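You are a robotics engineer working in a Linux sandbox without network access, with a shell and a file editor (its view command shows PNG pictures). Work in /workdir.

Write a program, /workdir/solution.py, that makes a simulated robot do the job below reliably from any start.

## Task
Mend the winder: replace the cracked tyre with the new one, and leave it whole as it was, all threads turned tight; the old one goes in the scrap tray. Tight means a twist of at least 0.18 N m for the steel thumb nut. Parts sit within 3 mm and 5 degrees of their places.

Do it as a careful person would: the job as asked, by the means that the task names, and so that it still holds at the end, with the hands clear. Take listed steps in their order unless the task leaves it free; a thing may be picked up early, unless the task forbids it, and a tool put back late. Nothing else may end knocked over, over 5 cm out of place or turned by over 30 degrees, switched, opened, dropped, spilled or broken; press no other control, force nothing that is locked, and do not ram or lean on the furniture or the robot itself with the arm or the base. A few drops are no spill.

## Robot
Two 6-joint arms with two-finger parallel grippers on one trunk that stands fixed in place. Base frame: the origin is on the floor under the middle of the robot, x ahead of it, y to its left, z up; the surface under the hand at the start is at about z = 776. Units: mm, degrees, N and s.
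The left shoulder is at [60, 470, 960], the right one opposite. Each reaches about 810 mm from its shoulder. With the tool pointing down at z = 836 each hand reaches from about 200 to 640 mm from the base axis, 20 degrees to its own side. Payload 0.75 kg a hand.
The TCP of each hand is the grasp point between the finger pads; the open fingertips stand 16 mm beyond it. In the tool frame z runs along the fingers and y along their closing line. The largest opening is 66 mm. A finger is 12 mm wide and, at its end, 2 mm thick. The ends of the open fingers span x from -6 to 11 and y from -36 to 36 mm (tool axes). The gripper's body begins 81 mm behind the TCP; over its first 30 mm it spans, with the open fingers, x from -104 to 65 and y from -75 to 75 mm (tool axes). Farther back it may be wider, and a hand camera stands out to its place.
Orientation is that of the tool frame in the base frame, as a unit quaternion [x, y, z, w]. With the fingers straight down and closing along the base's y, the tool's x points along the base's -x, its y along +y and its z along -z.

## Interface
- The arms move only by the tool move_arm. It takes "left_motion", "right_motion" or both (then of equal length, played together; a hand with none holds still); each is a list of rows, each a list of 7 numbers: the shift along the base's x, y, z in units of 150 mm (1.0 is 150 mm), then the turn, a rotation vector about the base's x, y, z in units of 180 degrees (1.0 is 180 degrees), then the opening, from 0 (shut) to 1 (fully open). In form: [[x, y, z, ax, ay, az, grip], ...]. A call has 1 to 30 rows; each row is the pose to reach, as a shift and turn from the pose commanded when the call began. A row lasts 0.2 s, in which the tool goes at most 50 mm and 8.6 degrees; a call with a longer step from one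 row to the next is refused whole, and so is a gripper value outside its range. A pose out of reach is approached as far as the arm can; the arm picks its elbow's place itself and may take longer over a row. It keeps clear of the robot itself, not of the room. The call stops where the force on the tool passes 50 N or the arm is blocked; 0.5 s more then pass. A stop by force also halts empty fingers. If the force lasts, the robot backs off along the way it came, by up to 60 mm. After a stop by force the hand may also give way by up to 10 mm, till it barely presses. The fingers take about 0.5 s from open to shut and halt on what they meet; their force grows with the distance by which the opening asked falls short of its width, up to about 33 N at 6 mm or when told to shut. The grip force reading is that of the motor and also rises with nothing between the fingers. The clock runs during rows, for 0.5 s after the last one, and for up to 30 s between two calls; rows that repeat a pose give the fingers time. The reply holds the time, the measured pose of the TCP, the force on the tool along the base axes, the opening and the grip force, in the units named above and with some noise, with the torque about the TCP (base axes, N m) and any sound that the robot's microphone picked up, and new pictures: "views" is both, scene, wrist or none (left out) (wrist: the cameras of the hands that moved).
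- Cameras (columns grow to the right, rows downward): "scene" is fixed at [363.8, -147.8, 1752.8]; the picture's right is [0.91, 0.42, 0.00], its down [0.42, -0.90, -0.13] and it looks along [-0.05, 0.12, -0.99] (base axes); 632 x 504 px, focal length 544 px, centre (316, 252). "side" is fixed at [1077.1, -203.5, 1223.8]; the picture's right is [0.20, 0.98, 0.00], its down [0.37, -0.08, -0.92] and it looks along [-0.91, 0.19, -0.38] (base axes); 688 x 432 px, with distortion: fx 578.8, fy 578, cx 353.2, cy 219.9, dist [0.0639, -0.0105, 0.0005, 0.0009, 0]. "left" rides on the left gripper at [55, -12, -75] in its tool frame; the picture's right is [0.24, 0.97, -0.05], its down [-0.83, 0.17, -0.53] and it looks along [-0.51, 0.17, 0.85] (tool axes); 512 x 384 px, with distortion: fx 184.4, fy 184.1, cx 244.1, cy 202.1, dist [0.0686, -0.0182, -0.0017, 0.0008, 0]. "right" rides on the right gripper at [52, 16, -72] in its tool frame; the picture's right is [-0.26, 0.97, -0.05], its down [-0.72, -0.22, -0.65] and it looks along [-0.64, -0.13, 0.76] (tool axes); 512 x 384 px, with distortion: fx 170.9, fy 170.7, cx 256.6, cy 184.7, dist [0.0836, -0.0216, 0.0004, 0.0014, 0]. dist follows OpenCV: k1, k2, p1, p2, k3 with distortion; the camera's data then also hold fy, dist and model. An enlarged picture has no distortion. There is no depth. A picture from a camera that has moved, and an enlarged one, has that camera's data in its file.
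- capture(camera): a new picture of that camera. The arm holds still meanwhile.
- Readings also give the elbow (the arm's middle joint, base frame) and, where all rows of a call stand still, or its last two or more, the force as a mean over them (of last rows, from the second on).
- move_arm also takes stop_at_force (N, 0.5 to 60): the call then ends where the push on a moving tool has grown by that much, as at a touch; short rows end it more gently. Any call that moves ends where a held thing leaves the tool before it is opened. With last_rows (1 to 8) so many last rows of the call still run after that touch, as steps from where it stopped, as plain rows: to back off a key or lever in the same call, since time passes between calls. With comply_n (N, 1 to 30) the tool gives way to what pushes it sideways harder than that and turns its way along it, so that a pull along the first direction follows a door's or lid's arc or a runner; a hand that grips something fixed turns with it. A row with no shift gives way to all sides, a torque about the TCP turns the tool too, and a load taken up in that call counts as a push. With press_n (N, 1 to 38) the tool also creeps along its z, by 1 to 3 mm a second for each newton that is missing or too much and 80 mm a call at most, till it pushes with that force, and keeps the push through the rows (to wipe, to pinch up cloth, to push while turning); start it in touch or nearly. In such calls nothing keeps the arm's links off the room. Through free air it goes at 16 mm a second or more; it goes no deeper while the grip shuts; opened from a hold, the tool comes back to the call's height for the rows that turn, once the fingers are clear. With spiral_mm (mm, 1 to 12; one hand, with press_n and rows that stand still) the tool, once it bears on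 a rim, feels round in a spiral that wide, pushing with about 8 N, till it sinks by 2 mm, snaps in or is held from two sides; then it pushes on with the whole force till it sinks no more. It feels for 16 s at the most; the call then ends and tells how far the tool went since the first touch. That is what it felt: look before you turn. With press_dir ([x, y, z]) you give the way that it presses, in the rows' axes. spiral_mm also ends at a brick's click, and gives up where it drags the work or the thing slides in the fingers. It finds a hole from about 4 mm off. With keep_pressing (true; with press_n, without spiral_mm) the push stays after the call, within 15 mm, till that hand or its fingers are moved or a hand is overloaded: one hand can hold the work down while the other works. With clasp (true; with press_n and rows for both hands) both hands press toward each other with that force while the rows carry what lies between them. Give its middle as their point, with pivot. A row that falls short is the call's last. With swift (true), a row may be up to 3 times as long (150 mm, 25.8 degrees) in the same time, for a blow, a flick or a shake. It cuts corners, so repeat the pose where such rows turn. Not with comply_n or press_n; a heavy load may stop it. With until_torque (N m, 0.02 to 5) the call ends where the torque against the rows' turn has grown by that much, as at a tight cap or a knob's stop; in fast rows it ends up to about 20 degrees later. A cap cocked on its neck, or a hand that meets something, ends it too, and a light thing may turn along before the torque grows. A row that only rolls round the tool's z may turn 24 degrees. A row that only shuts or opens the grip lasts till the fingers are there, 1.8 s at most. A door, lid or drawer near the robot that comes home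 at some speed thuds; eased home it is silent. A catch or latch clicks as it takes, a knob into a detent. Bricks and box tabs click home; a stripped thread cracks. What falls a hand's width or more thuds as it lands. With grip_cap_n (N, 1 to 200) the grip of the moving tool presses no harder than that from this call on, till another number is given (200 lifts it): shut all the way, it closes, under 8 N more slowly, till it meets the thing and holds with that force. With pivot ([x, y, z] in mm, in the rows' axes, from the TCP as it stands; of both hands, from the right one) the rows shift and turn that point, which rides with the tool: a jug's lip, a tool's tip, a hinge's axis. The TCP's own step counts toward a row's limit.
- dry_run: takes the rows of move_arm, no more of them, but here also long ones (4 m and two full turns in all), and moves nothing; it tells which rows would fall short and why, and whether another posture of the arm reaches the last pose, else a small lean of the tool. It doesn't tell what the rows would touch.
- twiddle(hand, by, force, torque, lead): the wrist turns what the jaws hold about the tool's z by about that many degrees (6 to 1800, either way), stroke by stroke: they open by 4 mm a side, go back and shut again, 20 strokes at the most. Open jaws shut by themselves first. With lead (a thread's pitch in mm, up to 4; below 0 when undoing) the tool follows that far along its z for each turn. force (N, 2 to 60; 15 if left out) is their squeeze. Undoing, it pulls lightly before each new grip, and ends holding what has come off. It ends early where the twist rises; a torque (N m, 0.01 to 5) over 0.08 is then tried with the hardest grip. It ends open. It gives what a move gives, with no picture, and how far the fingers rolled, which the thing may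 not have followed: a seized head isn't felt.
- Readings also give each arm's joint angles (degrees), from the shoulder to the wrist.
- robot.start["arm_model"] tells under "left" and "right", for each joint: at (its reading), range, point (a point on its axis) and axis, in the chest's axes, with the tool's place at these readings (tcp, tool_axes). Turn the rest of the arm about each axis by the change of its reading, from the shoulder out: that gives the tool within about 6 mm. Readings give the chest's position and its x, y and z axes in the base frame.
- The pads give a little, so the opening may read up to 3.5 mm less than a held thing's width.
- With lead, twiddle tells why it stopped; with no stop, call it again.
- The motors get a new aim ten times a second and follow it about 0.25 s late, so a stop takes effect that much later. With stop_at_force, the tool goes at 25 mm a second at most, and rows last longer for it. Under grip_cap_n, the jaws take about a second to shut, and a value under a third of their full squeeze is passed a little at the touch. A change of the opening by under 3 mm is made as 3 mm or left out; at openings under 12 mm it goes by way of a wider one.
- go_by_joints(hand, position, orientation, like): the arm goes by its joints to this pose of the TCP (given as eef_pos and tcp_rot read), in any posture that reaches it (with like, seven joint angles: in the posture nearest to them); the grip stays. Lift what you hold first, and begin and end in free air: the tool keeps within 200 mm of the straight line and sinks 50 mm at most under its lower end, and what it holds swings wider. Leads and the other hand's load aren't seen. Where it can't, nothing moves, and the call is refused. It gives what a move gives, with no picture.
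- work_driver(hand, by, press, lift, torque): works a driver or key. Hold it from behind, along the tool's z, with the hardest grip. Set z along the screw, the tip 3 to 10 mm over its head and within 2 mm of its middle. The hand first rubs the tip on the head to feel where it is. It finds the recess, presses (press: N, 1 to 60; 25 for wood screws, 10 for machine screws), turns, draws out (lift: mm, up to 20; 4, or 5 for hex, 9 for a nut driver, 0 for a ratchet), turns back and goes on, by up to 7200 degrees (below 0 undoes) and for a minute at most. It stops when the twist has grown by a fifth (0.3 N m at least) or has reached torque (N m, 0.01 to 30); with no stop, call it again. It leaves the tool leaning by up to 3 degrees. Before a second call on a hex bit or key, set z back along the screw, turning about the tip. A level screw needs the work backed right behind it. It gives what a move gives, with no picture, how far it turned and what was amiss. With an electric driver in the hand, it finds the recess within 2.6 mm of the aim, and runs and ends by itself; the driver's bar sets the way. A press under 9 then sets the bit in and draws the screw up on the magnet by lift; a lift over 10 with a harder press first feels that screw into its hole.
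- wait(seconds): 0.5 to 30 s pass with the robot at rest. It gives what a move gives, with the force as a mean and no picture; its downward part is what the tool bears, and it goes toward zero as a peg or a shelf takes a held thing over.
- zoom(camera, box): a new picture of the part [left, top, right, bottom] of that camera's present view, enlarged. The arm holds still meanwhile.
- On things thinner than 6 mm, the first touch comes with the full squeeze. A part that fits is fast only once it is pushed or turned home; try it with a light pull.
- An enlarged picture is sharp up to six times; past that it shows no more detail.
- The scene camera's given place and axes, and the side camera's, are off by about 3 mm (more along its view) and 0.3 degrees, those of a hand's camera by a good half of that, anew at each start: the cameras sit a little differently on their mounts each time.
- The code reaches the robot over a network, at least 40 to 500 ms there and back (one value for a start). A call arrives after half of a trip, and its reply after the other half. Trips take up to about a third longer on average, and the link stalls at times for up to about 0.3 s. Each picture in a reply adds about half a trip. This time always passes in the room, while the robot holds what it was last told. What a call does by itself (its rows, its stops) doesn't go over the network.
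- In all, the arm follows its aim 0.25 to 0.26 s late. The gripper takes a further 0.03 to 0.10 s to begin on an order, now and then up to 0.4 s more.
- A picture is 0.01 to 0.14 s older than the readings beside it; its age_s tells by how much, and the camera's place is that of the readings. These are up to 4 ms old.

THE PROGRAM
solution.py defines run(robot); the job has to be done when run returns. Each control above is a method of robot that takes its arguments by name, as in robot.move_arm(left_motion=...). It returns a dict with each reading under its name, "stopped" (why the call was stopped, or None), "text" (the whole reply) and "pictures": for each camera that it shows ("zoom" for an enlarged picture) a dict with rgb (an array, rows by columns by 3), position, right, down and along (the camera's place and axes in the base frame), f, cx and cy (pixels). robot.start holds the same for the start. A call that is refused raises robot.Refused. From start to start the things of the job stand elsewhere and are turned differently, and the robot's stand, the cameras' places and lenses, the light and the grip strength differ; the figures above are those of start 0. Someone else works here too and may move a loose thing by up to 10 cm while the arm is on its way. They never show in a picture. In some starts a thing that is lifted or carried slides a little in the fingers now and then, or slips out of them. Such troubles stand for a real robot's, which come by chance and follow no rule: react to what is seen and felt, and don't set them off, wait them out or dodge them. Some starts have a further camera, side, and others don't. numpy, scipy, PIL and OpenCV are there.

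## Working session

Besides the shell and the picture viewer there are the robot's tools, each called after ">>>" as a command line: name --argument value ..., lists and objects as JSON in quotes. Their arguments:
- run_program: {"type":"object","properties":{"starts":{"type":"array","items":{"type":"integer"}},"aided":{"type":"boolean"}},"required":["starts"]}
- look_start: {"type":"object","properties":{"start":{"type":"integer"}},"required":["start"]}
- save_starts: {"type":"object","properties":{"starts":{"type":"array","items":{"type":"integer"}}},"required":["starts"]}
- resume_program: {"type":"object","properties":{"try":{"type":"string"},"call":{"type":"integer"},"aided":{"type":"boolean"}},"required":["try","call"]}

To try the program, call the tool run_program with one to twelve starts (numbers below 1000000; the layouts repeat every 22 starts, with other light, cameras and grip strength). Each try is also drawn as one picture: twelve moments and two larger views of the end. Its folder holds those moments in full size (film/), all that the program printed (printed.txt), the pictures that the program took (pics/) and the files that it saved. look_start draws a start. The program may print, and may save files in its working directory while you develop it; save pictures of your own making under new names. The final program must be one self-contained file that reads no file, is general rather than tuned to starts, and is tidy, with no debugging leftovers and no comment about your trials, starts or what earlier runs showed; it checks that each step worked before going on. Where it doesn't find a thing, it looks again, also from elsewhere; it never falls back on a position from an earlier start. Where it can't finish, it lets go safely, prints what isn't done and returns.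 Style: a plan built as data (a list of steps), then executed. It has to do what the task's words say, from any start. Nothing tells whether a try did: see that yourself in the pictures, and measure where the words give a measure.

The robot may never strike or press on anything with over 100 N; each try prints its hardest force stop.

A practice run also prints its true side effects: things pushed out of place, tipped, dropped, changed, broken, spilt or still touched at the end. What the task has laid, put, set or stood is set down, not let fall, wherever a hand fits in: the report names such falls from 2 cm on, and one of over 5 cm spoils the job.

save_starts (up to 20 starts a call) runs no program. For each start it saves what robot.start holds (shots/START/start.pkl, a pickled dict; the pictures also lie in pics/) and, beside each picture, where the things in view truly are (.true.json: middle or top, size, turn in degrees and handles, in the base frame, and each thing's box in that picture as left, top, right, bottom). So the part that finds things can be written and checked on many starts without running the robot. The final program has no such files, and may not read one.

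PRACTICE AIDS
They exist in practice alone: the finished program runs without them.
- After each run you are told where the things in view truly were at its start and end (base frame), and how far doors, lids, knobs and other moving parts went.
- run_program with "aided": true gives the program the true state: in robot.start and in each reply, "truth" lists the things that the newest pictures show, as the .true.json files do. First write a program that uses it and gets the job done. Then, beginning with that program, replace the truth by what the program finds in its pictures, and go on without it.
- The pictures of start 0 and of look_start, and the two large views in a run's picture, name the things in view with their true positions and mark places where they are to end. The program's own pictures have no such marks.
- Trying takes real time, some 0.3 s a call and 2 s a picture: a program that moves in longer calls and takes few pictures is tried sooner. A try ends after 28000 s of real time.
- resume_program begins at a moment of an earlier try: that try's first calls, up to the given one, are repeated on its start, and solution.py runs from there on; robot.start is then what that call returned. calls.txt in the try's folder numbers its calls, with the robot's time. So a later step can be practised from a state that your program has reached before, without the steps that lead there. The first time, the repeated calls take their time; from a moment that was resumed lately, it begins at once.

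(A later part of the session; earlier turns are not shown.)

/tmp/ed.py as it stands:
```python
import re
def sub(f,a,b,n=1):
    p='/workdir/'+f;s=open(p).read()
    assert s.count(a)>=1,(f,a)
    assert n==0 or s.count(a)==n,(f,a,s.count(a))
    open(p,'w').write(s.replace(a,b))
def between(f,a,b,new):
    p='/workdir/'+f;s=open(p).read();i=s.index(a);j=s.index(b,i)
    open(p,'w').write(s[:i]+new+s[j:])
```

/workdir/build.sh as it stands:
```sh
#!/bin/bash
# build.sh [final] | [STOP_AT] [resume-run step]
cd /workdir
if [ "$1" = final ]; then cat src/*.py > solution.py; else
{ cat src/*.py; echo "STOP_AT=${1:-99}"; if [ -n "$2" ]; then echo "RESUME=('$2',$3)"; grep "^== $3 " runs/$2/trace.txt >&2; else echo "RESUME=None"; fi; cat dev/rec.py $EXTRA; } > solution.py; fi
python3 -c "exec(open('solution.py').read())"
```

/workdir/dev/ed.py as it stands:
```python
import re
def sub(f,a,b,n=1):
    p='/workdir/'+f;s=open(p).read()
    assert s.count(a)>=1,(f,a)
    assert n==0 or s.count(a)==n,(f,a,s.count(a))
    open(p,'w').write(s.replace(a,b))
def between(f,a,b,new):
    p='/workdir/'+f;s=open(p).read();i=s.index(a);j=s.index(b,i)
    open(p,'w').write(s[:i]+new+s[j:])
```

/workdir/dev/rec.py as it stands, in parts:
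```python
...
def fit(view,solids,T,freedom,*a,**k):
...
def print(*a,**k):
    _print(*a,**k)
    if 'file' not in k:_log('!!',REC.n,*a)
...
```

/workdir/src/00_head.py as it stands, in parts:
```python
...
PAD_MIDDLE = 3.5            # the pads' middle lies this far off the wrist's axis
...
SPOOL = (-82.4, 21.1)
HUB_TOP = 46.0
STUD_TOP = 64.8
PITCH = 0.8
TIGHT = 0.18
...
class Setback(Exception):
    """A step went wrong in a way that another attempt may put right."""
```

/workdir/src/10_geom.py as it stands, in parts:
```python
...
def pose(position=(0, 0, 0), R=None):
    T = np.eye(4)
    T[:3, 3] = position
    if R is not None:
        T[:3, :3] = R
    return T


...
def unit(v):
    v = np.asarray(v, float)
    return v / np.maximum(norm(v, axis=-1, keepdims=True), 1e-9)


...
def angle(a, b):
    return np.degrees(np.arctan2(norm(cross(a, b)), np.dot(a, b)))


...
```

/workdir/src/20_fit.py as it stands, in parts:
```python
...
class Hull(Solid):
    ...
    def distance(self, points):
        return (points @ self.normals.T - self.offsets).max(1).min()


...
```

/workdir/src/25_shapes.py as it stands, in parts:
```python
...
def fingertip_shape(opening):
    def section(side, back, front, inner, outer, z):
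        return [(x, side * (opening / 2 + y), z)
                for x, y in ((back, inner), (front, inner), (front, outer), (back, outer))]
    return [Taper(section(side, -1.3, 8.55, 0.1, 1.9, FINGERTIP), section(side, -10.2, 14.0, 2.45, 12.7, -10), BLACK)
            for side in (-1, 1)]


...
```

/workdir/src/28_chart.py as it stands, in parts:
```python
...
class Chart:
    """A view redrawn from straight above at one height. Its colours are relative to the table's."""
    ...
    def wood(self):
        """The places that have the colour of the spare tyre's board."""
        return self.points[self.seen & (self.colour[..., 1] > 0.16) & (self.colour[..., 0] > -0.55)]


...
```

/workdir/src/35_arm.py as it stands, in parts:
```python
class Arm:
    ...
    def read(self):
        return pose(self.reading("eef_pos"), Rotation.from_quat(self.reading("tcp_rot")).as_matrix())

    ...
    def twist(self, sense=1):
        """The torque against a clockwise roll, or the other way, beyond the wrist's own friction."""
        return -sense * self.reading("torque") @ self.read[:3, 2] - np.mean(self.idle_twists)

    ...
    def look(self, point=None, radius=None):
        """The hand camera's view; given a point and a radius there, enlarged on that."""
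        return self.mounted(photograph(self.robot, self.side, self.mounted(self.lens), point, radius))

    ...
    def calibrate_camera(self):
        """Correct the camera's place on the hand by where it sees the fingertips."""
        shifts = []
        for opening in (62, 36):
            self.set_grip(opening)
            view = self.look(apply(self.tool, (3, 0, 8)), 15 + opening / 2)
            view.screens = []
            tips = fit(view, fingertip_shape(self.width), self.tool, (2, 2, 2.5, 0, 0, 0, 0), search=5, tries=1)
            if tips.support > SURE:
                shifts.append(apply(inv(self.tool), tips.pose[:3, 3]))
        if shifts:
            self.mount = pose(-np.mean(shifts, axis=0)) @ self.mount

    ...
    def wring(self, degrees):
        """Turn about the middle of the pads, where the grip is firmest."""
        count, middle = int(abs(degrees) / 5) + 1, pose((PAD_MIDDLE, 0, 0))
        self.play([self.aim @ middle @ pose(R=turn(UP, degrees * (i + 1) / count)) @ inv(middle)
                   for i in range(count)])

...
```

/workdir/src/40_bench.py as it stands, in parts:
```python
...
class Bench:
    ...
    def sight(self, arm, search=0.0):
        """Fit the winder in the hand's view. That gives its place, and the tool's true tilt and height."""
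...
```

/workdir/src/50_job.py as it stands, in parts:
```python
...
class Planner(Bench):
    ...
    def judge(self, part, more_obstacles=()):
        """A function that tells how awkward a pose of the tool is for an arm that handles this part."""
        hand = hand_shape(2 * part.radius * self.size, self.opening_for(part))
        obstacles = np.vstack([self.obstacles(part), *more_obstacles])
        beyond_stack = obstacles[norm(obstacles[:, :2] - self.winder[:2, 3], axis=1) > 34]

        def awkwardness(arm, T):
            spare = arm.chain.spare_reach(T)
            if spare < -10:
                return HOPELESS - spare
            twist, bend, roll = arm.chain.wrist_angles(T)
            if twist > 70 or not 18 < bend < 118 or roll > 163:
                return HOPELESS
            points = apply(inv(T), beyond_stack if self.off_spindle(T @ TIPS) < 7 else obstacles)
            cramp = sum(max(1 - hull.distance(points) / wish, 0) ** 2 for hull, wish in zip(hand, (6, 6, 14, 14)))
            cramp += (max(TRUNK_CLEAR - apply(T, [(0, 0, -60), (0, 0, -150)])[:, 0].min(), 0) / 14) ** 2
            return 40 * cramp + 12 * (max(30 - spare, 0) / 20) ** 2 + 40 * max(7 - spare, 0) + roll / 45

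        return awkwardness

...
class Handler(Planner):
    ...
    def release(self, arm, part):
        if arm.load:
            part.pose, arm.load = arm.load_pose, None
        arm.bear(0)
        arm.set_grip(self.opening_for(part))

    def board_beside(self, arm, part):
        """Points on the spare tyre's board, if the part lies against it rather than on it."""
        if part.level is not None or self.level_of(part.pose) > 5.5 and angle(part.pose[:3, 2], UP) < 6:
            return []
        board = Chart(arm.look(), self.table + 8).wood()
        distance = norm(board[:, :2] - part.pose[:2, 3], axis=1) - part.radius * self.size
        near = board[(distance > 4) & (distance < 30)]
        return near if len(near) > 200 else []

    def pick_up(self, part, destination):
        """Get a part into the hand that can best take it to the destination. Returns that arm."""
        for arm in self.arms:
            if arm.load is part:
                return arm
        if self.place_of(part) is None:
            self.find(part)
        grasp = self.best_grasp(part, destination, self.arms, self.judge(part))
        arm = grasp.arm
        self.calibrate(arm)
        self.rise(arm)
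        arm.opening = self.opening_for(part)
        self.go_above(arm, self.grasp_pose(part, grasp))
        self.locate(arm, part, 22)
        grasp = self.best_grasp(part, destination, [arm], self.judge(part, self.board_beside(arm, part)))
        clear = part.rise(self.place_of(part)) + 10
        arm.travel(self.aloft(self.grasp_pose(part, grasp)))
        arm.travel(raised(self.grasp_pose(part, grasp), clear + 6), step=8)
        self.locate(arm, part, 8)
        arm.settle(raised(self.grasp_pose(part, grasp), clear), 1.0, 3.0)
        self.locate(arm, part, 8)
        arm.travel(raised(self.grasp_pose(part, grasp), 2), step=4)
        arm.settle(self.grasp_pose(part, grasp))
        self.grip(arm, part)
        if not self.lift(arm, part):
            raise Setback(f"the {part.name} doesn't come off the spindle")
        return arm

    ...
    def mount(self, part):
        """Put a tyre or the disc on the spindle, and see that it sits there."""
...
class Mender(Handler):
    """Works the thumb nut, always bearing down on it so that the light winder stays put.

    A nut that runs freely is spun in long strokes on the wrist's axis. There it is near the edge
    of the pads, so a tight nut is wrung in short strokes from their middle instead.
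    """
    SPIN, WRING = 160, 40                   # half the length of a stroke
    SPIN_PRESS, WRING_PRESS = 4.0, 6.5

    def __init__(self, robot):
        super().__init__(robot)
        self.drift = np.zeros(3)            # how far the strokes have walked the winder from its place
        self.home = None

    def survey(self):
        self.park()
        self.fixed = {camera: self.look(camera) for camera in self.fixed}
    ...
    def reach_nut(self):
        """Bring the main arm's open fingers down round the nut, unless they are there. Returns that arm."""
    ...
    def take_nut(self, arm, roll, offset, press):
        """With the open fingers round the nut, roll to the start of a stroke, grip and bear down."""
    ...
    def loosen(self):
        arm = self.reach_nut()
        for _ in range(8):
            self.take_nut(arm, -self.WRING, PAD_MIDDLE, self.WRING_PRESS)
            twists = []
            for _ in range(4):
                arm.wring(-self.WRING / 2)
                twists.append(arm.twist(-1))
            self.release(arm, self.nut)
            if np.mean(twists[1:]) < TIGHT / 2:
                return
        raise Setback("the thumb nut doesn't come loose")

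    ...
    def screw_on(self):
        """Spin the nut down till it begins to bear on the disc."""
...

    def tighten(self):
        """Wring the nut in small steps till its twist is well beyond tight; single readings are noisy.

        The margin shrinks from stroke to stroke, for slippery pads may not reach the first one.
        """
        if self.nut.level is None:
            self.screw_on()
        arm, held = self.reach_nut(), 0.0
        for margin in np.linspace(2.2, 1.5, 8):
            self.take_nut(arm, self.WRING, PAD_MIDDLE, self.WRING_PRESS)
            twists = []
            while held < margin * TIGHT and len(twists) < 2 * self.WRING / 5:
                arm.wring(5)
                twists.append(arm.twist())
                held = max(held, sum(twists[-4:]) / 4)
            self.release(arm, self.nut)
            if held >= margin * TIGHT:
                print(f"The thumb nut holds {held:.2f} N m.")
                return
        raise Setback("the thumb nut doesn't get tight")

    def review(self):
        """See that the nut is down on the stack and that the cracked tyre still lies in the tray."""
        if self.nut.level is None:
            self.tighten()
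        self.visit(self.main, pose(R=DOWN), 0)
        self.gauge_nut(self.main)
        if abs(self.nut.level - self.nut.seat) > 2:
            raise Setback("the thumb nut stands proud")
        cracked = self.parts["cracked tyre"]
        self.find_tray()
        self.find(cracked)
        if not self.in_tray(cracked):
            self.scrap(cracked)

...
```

View /workdir/m.png

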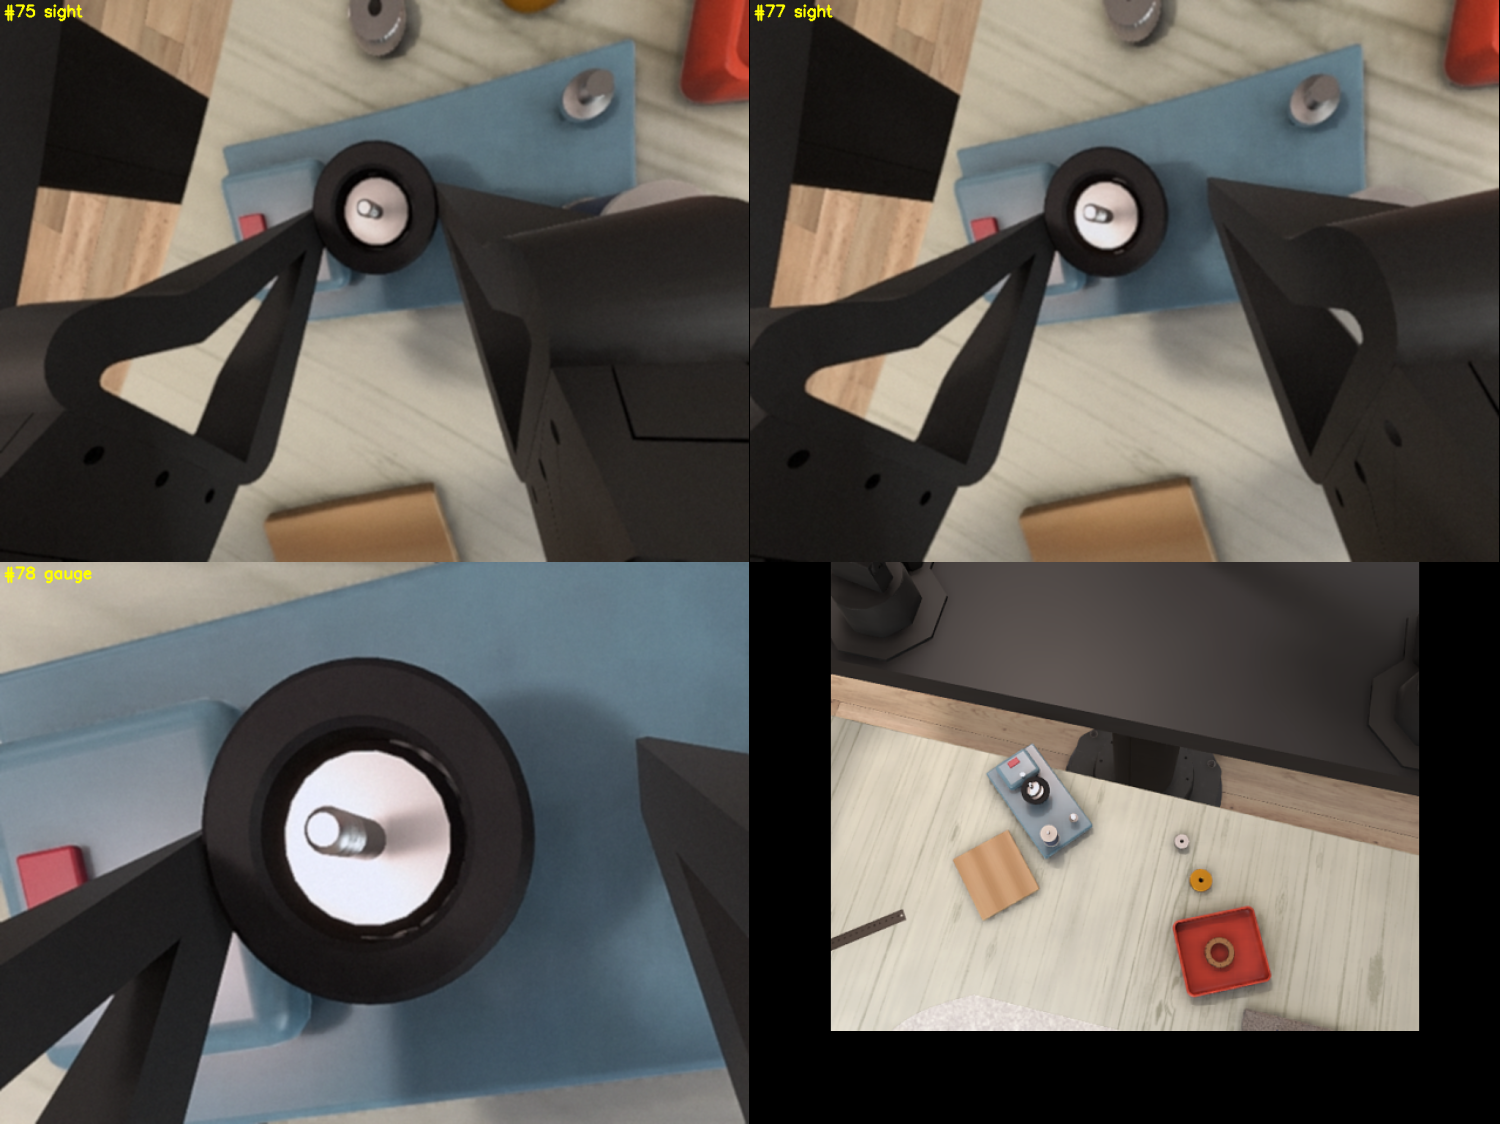

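```bash
cd /workdir && python3 - <<'EOF'
import glob,re,numpy as np
for d in sorted(glob.glob('runs/02[6789]_start*')):
    for l in open(d+'/trace.txt'):
        m=re.search(r'travel miss \[(.*?)\]',l)
        if m:
            v=np.array(m.group(1).split(),float)
            if np.linalg.norm(v[:3])>9 and '221' not in d: print(d[5:],l.strip()[:170])
EOF
for s in 229 222 228; do echo == $s; awk '/^== 8/,/^== 9/' runs/029_start$s/trace.txt | grep "wring\|sight err\|set_grip" | sed -e 's/tilt.*j6/j6/' | cut -c1-120 | head -70; done
```

```text
026_start14 28 travel miss [ 2.   1.9  9.6  0.6 -0.6  0. ] r [-1.9 -4.6 94.4] tilt [-1.3 -0.8] j6 120 F[-10.4  -9.9  -2.7] tw -0.02 w 35.9 sp 8
026_start17 220 travel miss [ -1.   -1.2 -13.9  -2.5   2.   -0.9] r [ 24.9 -28.8  68.8] tilt [-13.7  -0.2] j6 36 F[ 4.6  2.7 17.9] tw 0.13 w 37.3 sp 5
026_start3 368 travel miss [ -4.   13.6 -48.    1.1  -0.8   0.7] r [-115.1  -42.1  152. ] tilt [ 26.2 -23.6] j6 -70 F[-0.2  1.1 -6.4] tw -0.03 w 24.1 sp 26
026_start3 369 travel miss [ -5.2  17.2 -43.4   1.7  -0.6   1.3] r [-114.3  -44.2  147.4] tilt [ 26.5 -24. ] j6 -69 F[2.3 7.2 2.3] tw 0.03 w 24.1 sp 27
026_start3 371 travel miss [ -5.   17.4 -46.3   1.6  -0.6   1. ] r [-114.5  -44.4   94.2] tilt [ 26.6 -23.8] j6 -65 F[ -2.9 -10.5   1.4] tw -0.02 w 24.1 sp 38
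026_start3 373 travel miss [ -4.1  18.  -45.9   1.8  -0.5   1.2] r [-115.4  -45.    74.8] tilt [ 26.6 -24. ] j6 -63 F[ -5.  -17.6   0.9] tw 0.00 w 24.1 sp 40
026_start3 421 travel miss [  -6.1    4.9 -124.4   -1.7    0.4    0.5] r [-114.5  -33.5  228.4] tilt [ 27.6 -21. ] j6 -77 F[ -6.  -21.9  -5.6] tw -0.03 w 24.1 sp 4
026_start3 422 travel miss [  -5.8    7.8 -138.6   -2.     0.6    1.1] r [-113.7  -34.8  242.6] tilt [ 27.6 -21. ] j6 -81 F[-3.1 -9.5 -1.2] tw -0.02 w 24.1 sp 0
026_start3 453 travel miss [ -0.6  -5.  -49.3  -0.5  -0.1  -0.2] r [-119.6  -23.8  153.3] tilt [ 27.1 -22.1] j6 -71 F[-0.1 -0.8 -6.2] tw -0.07 w 24.1 sp 15
026_start3 454 travel miss [ -0.4  -0.9 -39.    0.8  -0.3   0.4] r [-119.1  -26.2  143. ] tilt [ 27.2 -22.9] j6 -70 F[ 3.6 12.4  2.1] tw -0.03 w 24.1 sp 17
026_start3 456 travel miss [ -0.1  -0.8 -44.4   0.1  -0.3   0. ] r [-119.4  -26.3   92.2] tilt [ 27.3 -22.1] j6 -65 F[2.  6.5 3.3] tw -0.04 w 24.1 sp 28
026_start3 458 travel miss [ -0.8  -1.2 -47.8  -0.4   0.    0.2] r [-118.7  -25.8   76.8] tilt [ 27.5 -21.8] j6 -64 F[1.1 2.9 3.4] tw 0.02 w 24.1 sp 30
026_start3 507 travel miss [ -4.4 -11.4 -98.3  -1.1   1.    0.1] r [-116.8  -19.1  202.3] tilt [ 28.  -21.4] j6 -79 F[ 1.7  0.7 -1.9] tw -0.05 w 24.1 sp -0
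026_start3 537 travel miss [ -0.1  -3.9 -46.1  -0.2  -0.1  -0.1] r [-119.3  -24.9  150.1] tilt [ 27.2 -22.2] j6 -70 F[-0.3  0.7 -7.8] tw -0.06 w 24.1 sp 16
026_start3 538 travel miss [  0.5   0.  -33.4   0.9  -0.4   0.4] r [-120.   -27.1  137.4] tilt [ 27.1 -22.9] j6 -69 F[ 4.5 13.1  0.4] tw -0.04 w 24.1 sp 19
026_start3 540 travel miss [ -0.5  -1.3 -46.9  -0.1   0.2   0.4] r [-119.   -25.8   94.8] tilt [ 27.6 -22.1] j6 -65 F[1.  3.8 3.7] tw 0.01 w 24.1 sp 28
026_start3 542 travel miss [ -1.   -0.4 -47.4  -0.3   0.4   0.5] r [-118.5  -26.7   76.4] tilt [ 27.7 -22.1] j6 -63 F[0.1 3.6 3.7] tw -0.05 w 24.1 sp 31
026_start3 591 travel miss [  -3.8  -12.  -111.    -2.9    0.9   -0.5] r [-118.   -19.1  215. ] tilt [ 28.  -19.9] j6 -78 F[-2.7 -8.4 -0.8] tw -0.03 w 24.1 sp 1
026_start3 622 travel miss [  2.7  -3.7 -51.4  -0.4  -0.1   0.3] r [-122.5  -23.5  155.4] tilt [ 27.2 -22. ] j6 -70 F[ 0.7 -0.5 -6.8] tw -0.07 w 24.1 sp 15
026_start3 623 travel miss [  3.6  -0.6 -38.8   0.9  -0.4   0.6] r [-123.1  -26.5  142.8] tilt [ 27. -23.] j6 -69 F[ 4.8 15.6  1.2] tw -0.00 w 24.1 sp 18
026_start3 625 travel miss [  5.    1.4 -39.1   1.1  -0.4   0.3] r [-124.5  -28.5   87.1] tilt [ 27.1 -23. ] j6 -65 F[ 4.6 13.8  0.9] tw -0.01 w 24.1 sp 29
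026_start3 627 travel miss [  6.   -1.7 -50.4   0.1   0.1  -0. ] r [-125.5  -25.4   79.4] tilt [ 27.6 -22.1] j6 -64 F[0.9 3.6 3.7] tw -0.03 w 24.1 sp 31
026_start3 677 travel miss [   1.7  -11.1 -119.6   -2.8    1.2   -0.2] r [-122.9  -20.8  223.6] tilt [ 28.2 -20. ] j6 -78 F[-2.1 -9.6 -1.1] tw -0.04 w 24.1 sp 0
026_start3 708 travel miss [ -0.7  -3.7 -47.9  -0.5   0.1   0.1] r [-119.4  -24.2  151.9] tilt [ 27.4 -21.8] j6 -70 F[ 0.3  1.4 -7.1] tw -0.06 w 24.1 sp 17
026_start3 709 travel miss [ -0.3  -0.5 -39.9   0.6  -0.1   0.5] r [-119.2  -26.6  143.9] tilt [ 27.3 -22.7] j6 -69 F[ 2.7 11.6  2.9] tw -0.08 w 24.1 sp 18
026_start3 711 travel miss [ -1.1  -2.  -48.1   0.1  -0.1   0.3] r [-118.4  -25.1   96. ] tilt [ 27.4 -22.2] j6 -66 F[0.4 4.3 3.8] tw -0.01 w 24.1 sp 26
026_start3 713 travel miss [ -1.   -2.2 -48.2  -0.1   0.    0.3] r [-118.5  -24.9   77.1] tilt [ 27.5 -22. ] j6 -64 F[0.2 3.2 3.6] tw -0.05 w 24.1 sp 29
026_start3 762 travel miss [  -5.5  -12.  -106.2   -1.6    0.9   -0.4] r [-115.8  -20.7  210.2] tilt [ 28.1 -21. ] j6 -80 F[ 0.4  2.3 -4. ] tw -0.00 w 24.1 sp 0
026_start3 792 travel miss [ -1.4  -0.6 -47.4   0.   -0.3   0. ] r [-117.8  -26.8  151.4] tilt [ 27.  -22.2] j6 -70 F[ 0.6  1.  -5.7] tw -0.07 w 24.1 sp 17
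026_start3 793 travel miss [ -2.    4.5 -32.4   1.6  -0.6   0.5] r [-117.5  -31.6  136.4] tilt [ 27.  -23.5] j6 -69 F[ 6.  20.   0.9] tw -0.03 w 24.1 sp 21
026_start3 795 travel miss [ -2.6   2.1 -48.   -0.2  -0.1   0.4] r [-116.9  -29.2   95.9] tilt [ 27.4 -22. ] j6 -65 F[0.6 3.  3.5] tw -0.02 w 24.1 sp 30
026_start3 797 travel miss [ -4.    3.4 -48.1   0.   -0.1   0.5] r [-115.5  -30.5   77. ] tilt [ 27.3 -22.3] j6 -64 F[1.7 3.1 4.3] tw 0.02 w 24.1 sp 32
026_start3 846 travel miss [  -5.1   -6.4 -118.    -1.6    0.6   -0. ] r [-115.3  -26.5  222. ] tilt [ 27.7 -21.2] j6 -81 F[-0.3 -0.3  0.3] tw -0.01 w 24.1 sp 0
026_start3 847 travel miss [  -4.9   -1.2 -113.5   -0.9    0.5    0.7] r [-114.6  -25.9  217.5] tilt [ 27.7 -21.6] j6 -81 F[ 1.1  1.3 -2. ] tw -0.07 w 24.1 sp -0
028_start123 28 travel miss [-0.8 -0.2 -9.6 -0.6  0.5  0.1] r [  0.8   0.2 113.6] tilt [0.5 0.6] j6 0 F[-2.9 -4.2 -3.4] tw -0.05 w 39.0 sp 10
028_start130 262 travel miss [ 6.4 -9.1  6.6 23.3 15.8 -0.1] l [ -6.4   9.1 133.4] tilt [ 15.2 -22.4] j6 0 F[-16.2  23.9  -4.1] tw -0.06 w 66.0 sp 7
== 229
 465 sight err [ 0.   0.  -3.4 -0.5 -0.6  0. ] W [414.6 -56.9 787.2] -88.3
 472 set_grip r [-0.3  4.2 77.7] j6 -40 F[5.7 5.8 0.1] tw 0.02 w 23.5 sp 46 33.2
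 474 wring r [-0.   4.  77.7] j6 -36 F[-2.9 -4.4 13.1] tw 0.19 w 23.5 sp 46
 475 wring r [ 0.3  3.9 77.7] j6 -31 F[ -8.5 -10.8  11.9] tw 0.22 w 23.5 sp 46
 476 wring r [ 0.5  3.9 77.7] j6 -26 F[ 0.3  0.1 15.9] tw 0.26 w 23.5 sp 46
 477 wring r [ 0.9  3.8 77.7] j6 -21 F[-3.3 -4.3 13.1] tw 0.26 w 23.5 sp 46
 478 wring r [ 1.2  3.6 77.6] j6 -16 F[-3.5 -6.3 13.2] tw 0.30 w 23.5 sp 47
 479 wring r [ 1.5  3.4 77.4] j6 -11 F[-5.6 -7.2 11.7] tw 0.34 w 23.8 sp 46
 480 wring r [ 1.7  3.1 76.7] j6 -6 F[-5.6 -7.2 11.2] tw 0.28 w 23.8 sp 46
 481 wring r [ 1.9  3.  76. ] j6 -1 F[-4.6 -5.9 11. ] tw 0.21 w 24.1 sp 46
 482 wring r [ 1.8  2.3 75.2] j6 4 F[ -9.  -11.5  10.6] tw 0.16 w 23.8 sp 46
 483 wring r [ 2.1  2.1 74.6] j6 9 F[ 5.3  5.4 13.2] tw 0.05 w 23.5 sp 46
 484 wring r [ 2.3  1.9 74.1] j6 14 F[ 4.7  4.3 13.2] tw 0.15 w 23.2 sp 47
 485 wring r [ 2.1  1.7 73.6] j6 18 F[ 5.   4.2 13.4] tw 0.31 w 23.2 sp 46
 486 wring r [ 2.   1.6 73.3] j6 23 F[ 3.8  3.3 13.2] tw 0.37 w 23.2 sp 46
 487 wring r [ 2.1  1.4 73.1] j6 28 F[10.2 11.  15.7] tw 0.24 w 23.2 sp 47
 488 wring r [ 2.4  1.  73.2] j6 33 F[ 9.9 10.9 16.6] tw 0.26 w 23.2 sp 46
 489 wring r [ 2.5  0.7 73.2] j6 38 F[10.1 10.  16.2] tw 0.26 w 23.2 sp 46
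 491 set_grip r [ 2.2  0.4 73.4] j6 38 F[-4.6 -5.5 -1.4] tw -0.02 w 38.3 sp 47 0.1
 493 sight err [ 0.   0.  -3.4 -0.4 -0.6  0. ] W [412.7 -56.8 787.2] -92.7
 499 set_grip r [ 0.6  3.2 78. ] j6 -40 F[-2.2 -2.6  0.3] tw -0.01 w 24.1 sp 44 32.5
 501 wring r [ 0.7  3.1 77.3] j6 -36 F[-2.2 -4.4 12.2] tw 0.14 w 23.8 sp 45
 502 wring r [ 1.   2.8 76.5] j6 -31 F[-4.8 -6.3  9.9] tw 0.08 w 23.5 sp 45
 503 wring r [ 0.8  2.4 75.7] j6 -26 F[-7.4 -8.4  9.3] tw 0.18 w 23.2 sp 45
 504 wring r [ 0.9  2.1 75.2] j6 -22 F[ 5.8  6.  18.7] tw 0.29 w 23.2 sp 44
 505 wring r [ 0.9  2.  74.8] j6 -17 F[-1.5 -1.1 11.7] tw 0.32 w 23.2 sp 45
 506 wring r [ 0.9  1.7 74.5] j6 -12 F[ 0.5  1.2 12.6] tw 0.35 w 23.5 sp 45
 507 wring r [ 0.9  1.6 74.1] j6 -7 F[ 4.3  4.7 11.7] tw 0.30 w 23.5 sp 45
 508 wring r [ 0.8  1.3 73.5] j6 -1 F[ 3.8  4.3 11.2] tw 0.24 w 23.5 sp 45
 509 wring r [ 0.8  1.1 73.1] j6 4 F[ 3.1  3.7 12.7] tw 0.20 w 23.2 sp 45
 510 wring r [ 0.8  0.7 73.3] j6 9 F[-7.3 -9.8 10.3] tw 0.22 w 23.2 sp 45
 511 wring r [ 0.6  0.7 73.3] j6 13 F[-12.2 -13.7   8.6] tw 0.33 w 23.2 sp 44
 512 wring r [ 0.9  0.8 73.2] j6 18 F[ 8.9 10.  17. ] tw 0.33 w 23.2 sp 44
 513 wring r [ 1.1  0.9 73.2] j6 23 F[ 8.6 10.  16.5] tw 0.33 w 23.2 sp 44
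 514 wring r [ 1.2  0.8 73.2] j6 28 F[-5.1 -7.7 10.7] tw 0.33 w 23.2 sp 44
 515 wring r [ 1.3  0.8 73.2] j6 33 F[ 1.8  1.9 14.6] tw 0.35 w 23.2 sp 44
 516 wring r [ 1.3  0.6 73.1] j6 38 F[ 2.9  3.5 13.6] tw 0.41 w 23.2 sp 44
 518 set_grip r [ 0.4 -0.3 73.5] j6 38 F[ -9.9 -10.6  -1.8] tw -0.01 w 38.3 sp 44 0.0
 520 sight err [ 0.   0.  -3.4 -0.4 -0.8 -0. ] W [411.1 -57.6 787.2] -99.7
 523 set_grip r [-0.2  3.3 78.8] j6 -40 F[16.4 18.   0. ] tw -0.07 w 23.5 sp 50 33.0
 525 wring r [-0.2  2.9 78.2] j6 -37 F[-1.1 -2.3 13. ] tw 0.20 w 23.5 sp 50
 526 wring r [-0.1  2.7 77.5] j6 -31 F[-2.5 -4.2 13.5] tw 0.12 w 23.5 sp 49
 527 wring r [ 0.2  2.2 76.5] j6 -26 F[-4.3 -6.5 10.6] tw 0.06 w 23.2 sp 49
 528 wring r [-0.1  2.  76. ] j6 -22 F[-5.5 -7.  10.5] tw 0.30 w 23.2 sp 50
 529 wring r [-0.4  1.6 75.1] j6 -17 F[ 0.   0.7 13.4] tw 0.34 w 23.5 sp 50
 530 wring r [-0.2  1.8 74.7] j6 -12 F[-1.2 -1.5 14.1] tw 0.39 w 23.5 sp 50
 531 wring r [-0.   1.9 74.5] j6 -7 F[ 2.9  3.5 12.6] tw 0.38 w 23.5 sp 49
 532 wring r [-0.   1.8 74.1] j6 -2 F[ 3.4  4.1 12.6] tw 0.36 w 23.8 sp 50
 534 set_grip r [-0.2  1.8 74. ] j6 -2 F[ -9.5 -11.6  -2.7] tw -0.02 w 38.9 sp 50 0.1
== 222
 496 sight err [ 0.   0.  -3.5 -7.   2.9  0. ] W [455.6 -28.9 782.2] -105.9
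 500 set_grip r [ 0.2  2.7 75.1] j6 -43 F[16.5 16.8  2.1] tw -0.05 w 24.0 sp 12 30.6
 502 wring r [ 0.4  2.8 74.2] j6 -39 F[16.9 17.8 18.8] tw 0.17 w 24.0 sp 12
 503 wring r [ 0.8  2.9 74.1] j6 -34 F[12.9 13.7 19. ] tw 0.20 w 24.0 sp 11
 504 wring r [ 0.8  2.9 74.1] j6 -29 F[17.3 19.4 18.7] tw 0.22 w 24.0 sp 11
 505 wring r [ 1.   2.8 74.1] j6 -24 F[16.7 18.4 18.9] tw 0.21 w 24.0 sp 12
 506 wring r [ 1.2  2.7 74.1] j6 -19 F[ 4.8  6.4 16.7] tw 0.26 w 24.0 sp 11
 507 wring r [ 1.2  2.5 74. ] j6 -14 F[-12.7 -11.6   9.5] tw 0.24 w 24.0 sp 11
 508 wring r [ 1.5  2.6 74. ] j6 -9 F[-2.1 -1.9 12.7] tw 0.26 w 24.0 sp 11
 509 wring r [ 1.6  2.4 74. ] j6 -5 F[ 9.7 11.  16.1] tw 0.30 w 24.0 sp 12
 510 wring r [ 1.7  2.2 74. ] j6 0 F[-2.1 -1.  10.5] tw 0.36 w 24.0 sp 11
 511 wring r [ 1.8  1.9 73.9] j6 5 F[-13.3 -11.8   9.3] tw 0.43 w 24.0 sp 11
 512 wring r [ 2.   1.8 73.9] j6 10 F[-0.8  1.1 11.1] tw 0.40 w 24.0 sp 11
 513 wring r [ 1.5  1.5 73.9] j6 15 F[-12.4 -11.3   9.8] tw 0.37 w 23.7 sp 11
 514 wring r [ 1.4  1.2 73.6] j6 20 F[-2.8 -1.3 12.1] tw 0.41 w 23.5 sp 12
 516 set_grip r [ 1.5  0.5 74.2] j6 20 F[-4.  -3.  -2.3] tw -0.04 w 38.6 sp 12 0.1
== 228
 451 sight err [ 0.   0.  -1.3  2.7 -0.  -0. ] W [412.  -69.9 776.2] -96.8
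 457 set_grip r [ 0.1  2.9 75.5] j6 -38 F[0.9 3.4 0.5] tw -0.03 w 22.4 sp 62 33.0
 459 wring r [ 0.2  3.1 73.8] j6 -33 F[-4.9 -6.8 11.5] tw 0.11 w 22.4 sp 62
 460 wring r [ 0.5  2.9 73.7] j6 -28 F[-4.2 -5.7 11.3] tw 0.14 w 22.4 sp 62
 461 wring r [ 0.7  3.  73.7] j6 -24 F[-5.7 -8.6 11.4] tw 0.13 w 22.4 sp 62
 462 wring r [ 0.7  2.7 73.7] j6 -19 F[-6.7 -9.1  9.5] tw 0.16 w 22.4 sp 62
 463 wring r [ 0.9  2.7 73.7] j6 -14 F[-6.1 -7.4 11. ] tw 0.16 w 22.4 sp 62
 464 wring r [ 1.2  2.6 73.6] j6 -9 F[ -8.7 -12.2  11.1] tw 0.15 w 22.4 sp 61
 465 wring r [ 1.4  2.5 73.7] j6 -4 F[ -7.8 -10.9  11.6] tw 0.18 w 22.4 sp 61
 466 wring r [ 1.7  2.4 72.9] j6 1 F[ 9.3 10.  17.3] tw 0.19 w 22.4 sp 61
 467 wring r [ 1.8  2.2 72.9] j6 6 F[-4.7 -5.5 12.4] tw 0.21 w 22.4 sp 61
 468 wring r [ 2.   2.1 72.8] j6 11 F[-5.  -5.7 12.7] tw 0.24 w 22.4 sp 61
 469 wring r [ 2.1  1.9 72.7] j6 16 F[ 8.2  9.5 15.1] tw 0.23 w 22.4 sp 61
 470 wring r [ 2.5  1.5 72.3] j6 21 F[ 8.3  8.5 14.2] tw 0.26 w 22.6 sp 61
 471 wring r [ 2.6  1.4 72.2] j6 26 F[ 7.9  7.4 16.4] tw 0.24 w 22.6 sp 61
 472 wring r [ 2.3  1.3 71.7] j6 30 F[ 9.4 11.1 14.9] tw 0.32 w 22.6 sp 62
 473 wring r [ 2.2  1.1 71.4] j6 36 F[ 6.8  8.4 12.7] tw 0.26 w 22.8 sp 62
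 474 wring r [ 2.3  0.9 71.3] j6 41 F[ 1.   1.4 13.4] tw 0.32 w 22.8 sp 62
 476 set_grip r [ 2.6  0.9 71.4] j6 40 F[-1.8 -1.9 -0.8] tw 0.06 w 37.8 sp 62 0.0
 478 sight err [ 0.   0.  -1.5  2.5 -0.1 -0. ] W [411.6 -69.6 776.2] -96.8
 484 set_grip r [ 0.1  3.3 76.8] j6 -38 F[ 1.7  1.5 -0.6] tw 0.08 w 22.6 sp 59 32.7
 486 wring r [ 0.2  3.2 76.3] j6 -33 F[ 1.9  0.9 11.9] tw 0.03 w 22.4 sp 59
 487 wring r [ 0.7  2.8 76. ] j6 -29 F[ -7.8 -11.5   9.1] tw 0.16 w 22.4 sp 59
 488 wring r [ 0.8  2.5 75.5] j6 -25 F[ -8.  -10.8  10.4] tw 0.30 w 22.6 sp 59
 489 wring r [ 1.   2.3 74.8] j6 -19 F[-1.8 -1.7  9.1] tw 0.28 w 22.8 sp 59
 490 wring r [ 1.1  2.1 74.4] j6 -14 F[-3.9 -5.4 10.2] tw 0.21 w 23.2 sp 59
 491 wring r [ 1.2  1.8 73.6] j6 -9 F[ 2.2  1.5 11.4] tw 0.19 w 23.2 sp 59
 492 wring r [ 1.2  1.5 73.1] j6 -4 F[-5.3 -5.1  8.6] tw 0.10 w 23.0 sp 59
 493 wring r [ 1.4  1.2 72.7] j6 1 F[1.3 2.2 9.4] tw 0.13 w 22.6 sp 59
 494 wring r [ 1.4  1.  72.3] j6 6 F[-5.5 -6.3  9.4] tw 0.19 w 22.4 sp 59
 495 wring r [ 1.2  0.8 72.1] j6 10 F[-6.  -7.9  7.7] tw 0.35 w 22.4 sp 59
 496 wring r [ 1.   0.6 71.7] j6 15 F[-7.6 -9.1  7.1] tw 0.28 w 22.4 sp 59
 497 wring r [ 0.9  0.5 71.2] j6 20 F[ 7.9  8.9 11.9] tw 0.26 w 22.8 sp 59
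 498 wring r [ 0.9  0.5 71.2] j6 25 F[ 1.   1.8 10.1] tw 0.24 w 22.6 sp 59
 499 wring r [ 0.8  0.4 71.2] j6 31 F[-8.3 -9.5  8. ] tw 0.14 w 22.4 sp 59
 500 wring r [ 0.9  0.2 71.2] j6 36 F[ 7.3  8.6 14.1] tw 0.24 w 22.4 sp 59
 501 wring r [ 0.5  0.1 71.1] j6 40 F[ 7.2 10.6 14.7] tw 0.35 w 22.4 sp 59
 503 set_grip r [ 0.3 -0.4 71.6] j6 40 F[ 3.6  4.  -0.8] tw 0.01 w 37.4 sp 60 0.0
 505 sight err [ 0.   0.  -1.6  2.7  0.  -0. ] W [411.6 -69.8 776.2] -97.0
 510 set_grip r [ 0.2  3.3 76.1] j6 -38 F[1.2 3.7 0.1] tw -0.02 w 22.6 sp 62 33.3
 512 wring r [ 0.2  3.3 75.5] j6 -34 F[ 3.9  2.  11.7] tw 0.15 w 22.8 sp 63
 513 wring r [ 0.6  3.  74.7] j6 -29 F[ 0.3 -1.6 11.7] tw 0.08 w 22.6 sp 62
 514 wring r [ 0.7  2.5 74. ] j6 -24 F[-1.8 -2.4 12.2] tw 0.14 w 22.4 sp 63
 515 wring r [ 0.8  2.2 73.5] j6 -20 F[ -8.6 -11.6   8.6] tw 0.24 w 22.4 sp 63
 516 wring r [ 0.7  2.1 73.4] j6 -15 F[-5.9 -8.4  9.4] tw 0.33 w 22.6 sp 63
 517 wring r [ 0.7  1.6 72.9] j6 -10 F[-3.6 -4.8  8.3] tw 0.38 w 23.0 sp 62
 518 wring r [ 0.7  1.  72.4] j6 -5 F[ 2.1  2.1 11.1] tw 0.29 w 23.2 sp 63
 519 wring r [ 0.7  0.9 72. ] j6 0 F[ 2.3  2.9 10.4] tw 0.22 w 23.2 sp 63
 520 wring r [ 0.7  0.8 71.5] j6 6 F[ 2.5  3.5 10.1] tw 0.11 w 22.8 sp 63
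 521 wring r [ 0.7  0.7 71.2] j6 11 F[ 2.2  3.8 10.3] tw 0.17 w 22.4 sp 63
 522 wring r [ 0.7  0.6 71.2] j6 15 F[-6.5 -8.2  8.8] tw 0.37 w 22.4 sp 63
 523 wring r [ 0.6  0.4 71.2] j6 20 F[ -9.1 -10.6   8.7] tw 0.40 w 22.4 sp 63
 524 wring r [ 0.6  0.4 71.1] j6 25 F[-6.5 -8.2  8.5] tw 0.41 w 22.4 sp 63
 525 wring r [ 0.6  0.3 71.1] j6 30 F[ -9.  -12.    7.8] tw 0.30 w 22.4 sp 62
 527 set_grip r [ 1.3 -0.2 71.2] j6 30 F[ 1.5  2.  -0.9] tw -0.00 w 37.4 sp 62 0.1
```

```bash
cd /workdir && python3 - <<'EOF'
import glob,re,numpy as np
for d in sorted(glob.glob('runs/02[789]_start*')):
    tr=open(d+'/trace.txt').read()
    parts=re.split(r'\n== (\d+) ',tr);S={int(parts[i]):parts[i+1] for i in range(1,len(parts),2)}
    if 8 not in S: continue
    def seq(t):
        o=[];y0=None
        for l in t.split('\n'):
            if 'sight err' in l: o.append(('y',float(l.split()[-1])))
            m=re.search(r' wring .* tw (\S+)',l)
            if m:o.append(('t',float(m.group(1))))
        return o
    a=seq(S[1]);i=[k for k,x in enumerate(a) if x[0]=='t']
    y0=a[i[0]-1][1]
    ys=[x[1] for x in a if x[0]=='y']
    b=seq(S[8])+seq(S[9]);yb=[x[1] for x in b if x[0]=='y']
    strokes=[];cur=[]
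    for k,v in b:
        if k=='t':cur.append(v)
        elif cur: strokes.append('%.2f/%d'%(max(sum(cur[max(0,j-3):j+1])/4 for j in range(len(cur))),len(cur)));cur=[]
    print(d[14:],'loosen',' '.join('%.2f'%(-a[k][1]-.08) for k in i),'| yaw %.0f, %.0f; before tighten %.0f end %.0f'%(a[i[-1]+1][1]-y0,ys[-1]-y0,yb[0]-y0,yb[-1]-y0),strokes)
EOF
```

```text
110 loosen 0.02 0.00 0.05 -0.02 | yaw -0, -4; before tighten -9 end -9 []
111 loosen 0.04 -0.04 -0.02 0.02 | yaw 0, -8; before tighten -10 end -10 ['0.36/16']
112 loosen 0.02 -0.02 0.02 -0.03 | yaw 0, -0; before tighten 0 end 0 []
113 loosen 0.02 -0.03 -0.05 0.02 | yaw -0, -2; before tighten -3 end -3 []
114 loosen -0.01 -0.03 -0.01 0.07 | yaw -0, -0; before tighten -0 end -1 []
115 loosen 0.06 0.00 0.05 0.02 | yaw -0, 0; before tighten -1 end -1 ['0.31/16']
116 loosen 0.03 0.03 -0.07 -0.01 | yaw 0, -2; before tighten -3 end -4 []
117 loosen 0.03 0.06 0.01 0.05 | yaw -0, -3; before tighten -4 end -4 ['0.36/16']
118 loosen 0.09 0.00 -0.02 -0.01 | yaw 0, -0; before tighten -2 end -1 []
119 loosen -0.04 -0.01 -0.04 -0.02 | yaw -0, -0; before tighten -1 end -1 []
120 loosen 0.04 0.03 -0.01 -0.04 | yaw -0, -1; before tighten -2 end -2 []
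121 loosen 0.12 -0.01 0.00 -0.03 | yaw 0, -1; before tighten -1 end -1 []
122 loosen -0.01 -0.01 -0.03 -0.06 | yaw 0, -1; before tighten -0 end -1 ['0.33/16', '0.37/16']
124 loosen 0.04 0.04 -0.03 -0.04 | yaw 0, 0; before tighten 0 end 0 ['0.36/16']
125 loosen 0.01 -0.01 0.02 -0.02 | yaw 0, -7; before tighten -7 end -7 []
126 loosen 0.07 0.05 0.00 -0.02 | yaw 0, -6; before tighten -7 end -6 []
127 loosen 0.00 -0.01 -0.04 -0.04 | yaw 0, -2; before tighten -2 end -2 []
128 loosen -0.02 0.00 -0.01 -0.01 | yaw 0, -6; before tighten -7 end -7 []
129 loosen 0.03 0.00 0.07 0.00 | yaw 0, -3; before tighten -4 end -4 ['0.39/16']
130 loosen 0.00 -0.01 -0.05 0.04 | yaw -0, -1; before tighten -4 end -4 ['0.34/16', '0.37/16']
131 loosen 0.08 0.04 0.04 0.05 | yaw 0, 0; before tighten 0 end 0 []
123 loosen 0.02 0.03 0.00 -0.01 | yaw -0, 0; before tighten 0 end 0 ['0.41/13']
220 loosen 0.00 0.04 -0.01 -0.05 | yaw -0, -5; before tighten -8 end -8 ['0.36/16', '0.38/15']
222 loosen 0.01 -0.04 0.00 -0.05 | yaw -0, -1; before tighten -1 end -1 ['0.40/13']
223 loosen 0.03 0.00 -0.03 0.03 | yaw -0, -7; before tighten -7 end -7 ['0.38/16', '0.38/7']
224 loosen 0.04 -0.03 0.01 0.00 | yaw -0, -1; before tighten -1 end -1 ['0.40/14']
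225 loosen 0.04 0.03 0.02 0.00 | yaw 0, -2; before tighten -2 end -2 ['0.43/15']
226 loosen 0.08 0.05 0.01 0.01 | yaw -0, -2; before tighten -3 end -3 ['0.43/13']
227 loosen 0.00 0.03 0.01 0.01 -0.03 0.00 -0.03 -0.04 | yaw 0, -5; before tighten -6 end -6 ['0.29/16', '0.35/16', '0.34/16']
228 loosen 0.02 0.02 -0.03 0.05 | yaw 0, -2; before tighten -3 end -3 ['0.29/16', '0.28/16', '0.37/14']
229 loosen 0.00 0.00 -0.02 -0.05 | yaw 0, 0; before tighten -1 end -22 ['0.30/16', '0.35/16', '0.37/8']
230 loosen 0.04 0.00 0.02 -0.02 | yaw -0, -1; before tighten -2 end -2 ['0.40/13']
```

```bash
cd /workdir && rm -rf old/src_029 && cp -r src old/src_029 && grep -c "STACK_RADIUS" src/*.py; python3 - <<'EOF'
exec(open('/workdir/dev/ed.py').read())
sub('src/35_arm.py','''            tips = fit(view, fingertip_shape(self.width), self.tool, (2, 2, 2.5, 0, 0, 0, 0), search=5, tries=1)
''','''            guesses = [self.tool @ pose(nearer * unit(self.mount[:3, 3])) for nearer in np.linspace(-7.5, 7.5, 7)]
            tips = max((fit(view, fingertip_shape(self.width), guess, (3, 3, 3, 0, 0, 0, 0), search=5, tries=1)
                        for guess in guesses), key=lambda f: f.support)
''')
sub('src/00_head.py','''HUB_TOP = 46.0
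''','''STACK_RADIUS = 23.5         # the parts on the spindle lie within it, the motor's pin just beyond
HUB_TOP = 46.0
''')
sub('src/50_job.py','axis=1) > 34]','axis=1) > STACK_RADIUS * self.size]')
sub('src/50_job.py','''            cramp = sum(max(1 - hull.distance(points) / wish, 0) ** 2 for hull, wish in zip(hand, (6, 6, 14, 14)))
''','''            gaps = np.array([hull.distance(points) for hull in hand])
            cramp = np.sum((1 - gaps / (6, 6, 14, 14)).clip(0) ** 2 + (2 - gaps).clip(0, 5))
''')
between('src/50_job.py','    def board_beside','    def pick_up','''    def board_beside(self, arm, part):
        """Points on the spare tyre's board, if the part lies against it rather than flat on it."""
        if part.level is not None:
            return []
        board, radius = Chart(arm.look(), self.table + 8).wood(), part.radius * self.size
        near = board[np.abs(norm(board[:, :2] - part.pose[:2, 3], axis=1) - radius - 17) < 13]
        if len(near) < 200:
            return []
        beyond_edge = np.max(ConvexHull(near[:, :2]).equations @ (*part.pose[:2, 3], 1))
        return [] if beyond_edge < radius - 6 and abs(part.pose[2, 2]) > 0.995 else near

''')
between('src/50_job.py','    def tighten','    def review','''    def tighten(self):
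        """Wring the nut in small steps till its twist is well beyond tight; single readings are noisy.

        The margin shrinks from stroke to stroke, for the pads may slip or the winder turn along before that.
        """
        if self.nut.level is None:
            self.screw_on()
        arm, held = self.reach_nut(), 0.0
        for margin in 1.15 + 0.85 * 0.65 ** np.arange(8):
            self.take_nut(arm, self.WRING, PAD_MIDDLE, self.wring_press)
            twists, before = [], self.winder[:3, 0]
            while held < margin * TIGHT and len(twists) < 2 * self.WRING / 5:
                arm.wring(5)
                twists.append(arm.twist())
                held = max(held, sum(twists[-4:]) / 4)
                self.sight(arm)
                if angle(before, self.winder[:3, 0]) > 5:
                    margin, self.wring_press = min(margin, 1.45), min(self.wring_press + 4, 20)
                    break
            self.release(arm, self.nut)
            if held >= margin * TIGHT:
                print(f"The thumb nut holds {held:.2f} N m.")
                return
        raise Setback("the thumb nut doesn't get tight")

''')
sub('src/50_job.py','''    SPIN_PRESS, WRING_PRESS = 4.0, 6.5
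''','''    SPIN_PRESS = 4.0
''')
sub('src/50_job.py','''        self.home = None
''','''        self.home = None
        self.wring_press = 6.5              # more if the winder turns along
''')
sub('src/50_job.py','self.WRING_PRESS','self.wring_press')
EOF
./build.sh && grep -n "wring_press\|WRING_PRESS" src/50_job.py
```

```text
src/00_head.py:0
src/10_geom.py:0
src/20_fit.py:0
src/25_shapes.py:0
src/28_chart.py:0
src/30_chain.py:0
src/35_arm.py:0
src/40_bench.py:0
src/50_job.py:0
309:        self.wring_press = 6.5              # more if the winder turns along
358:            self.take_nut(arm, -self.WRING, PAD_MIDDLE, self.wring_press)
440:            self.take_nut(arm, self.WRING, PAD_MIDDLE, self.wring_press)
448:                    margin, self.wring_press = min(margin, 1.45), min(self.wring_press + 4, 20)
```

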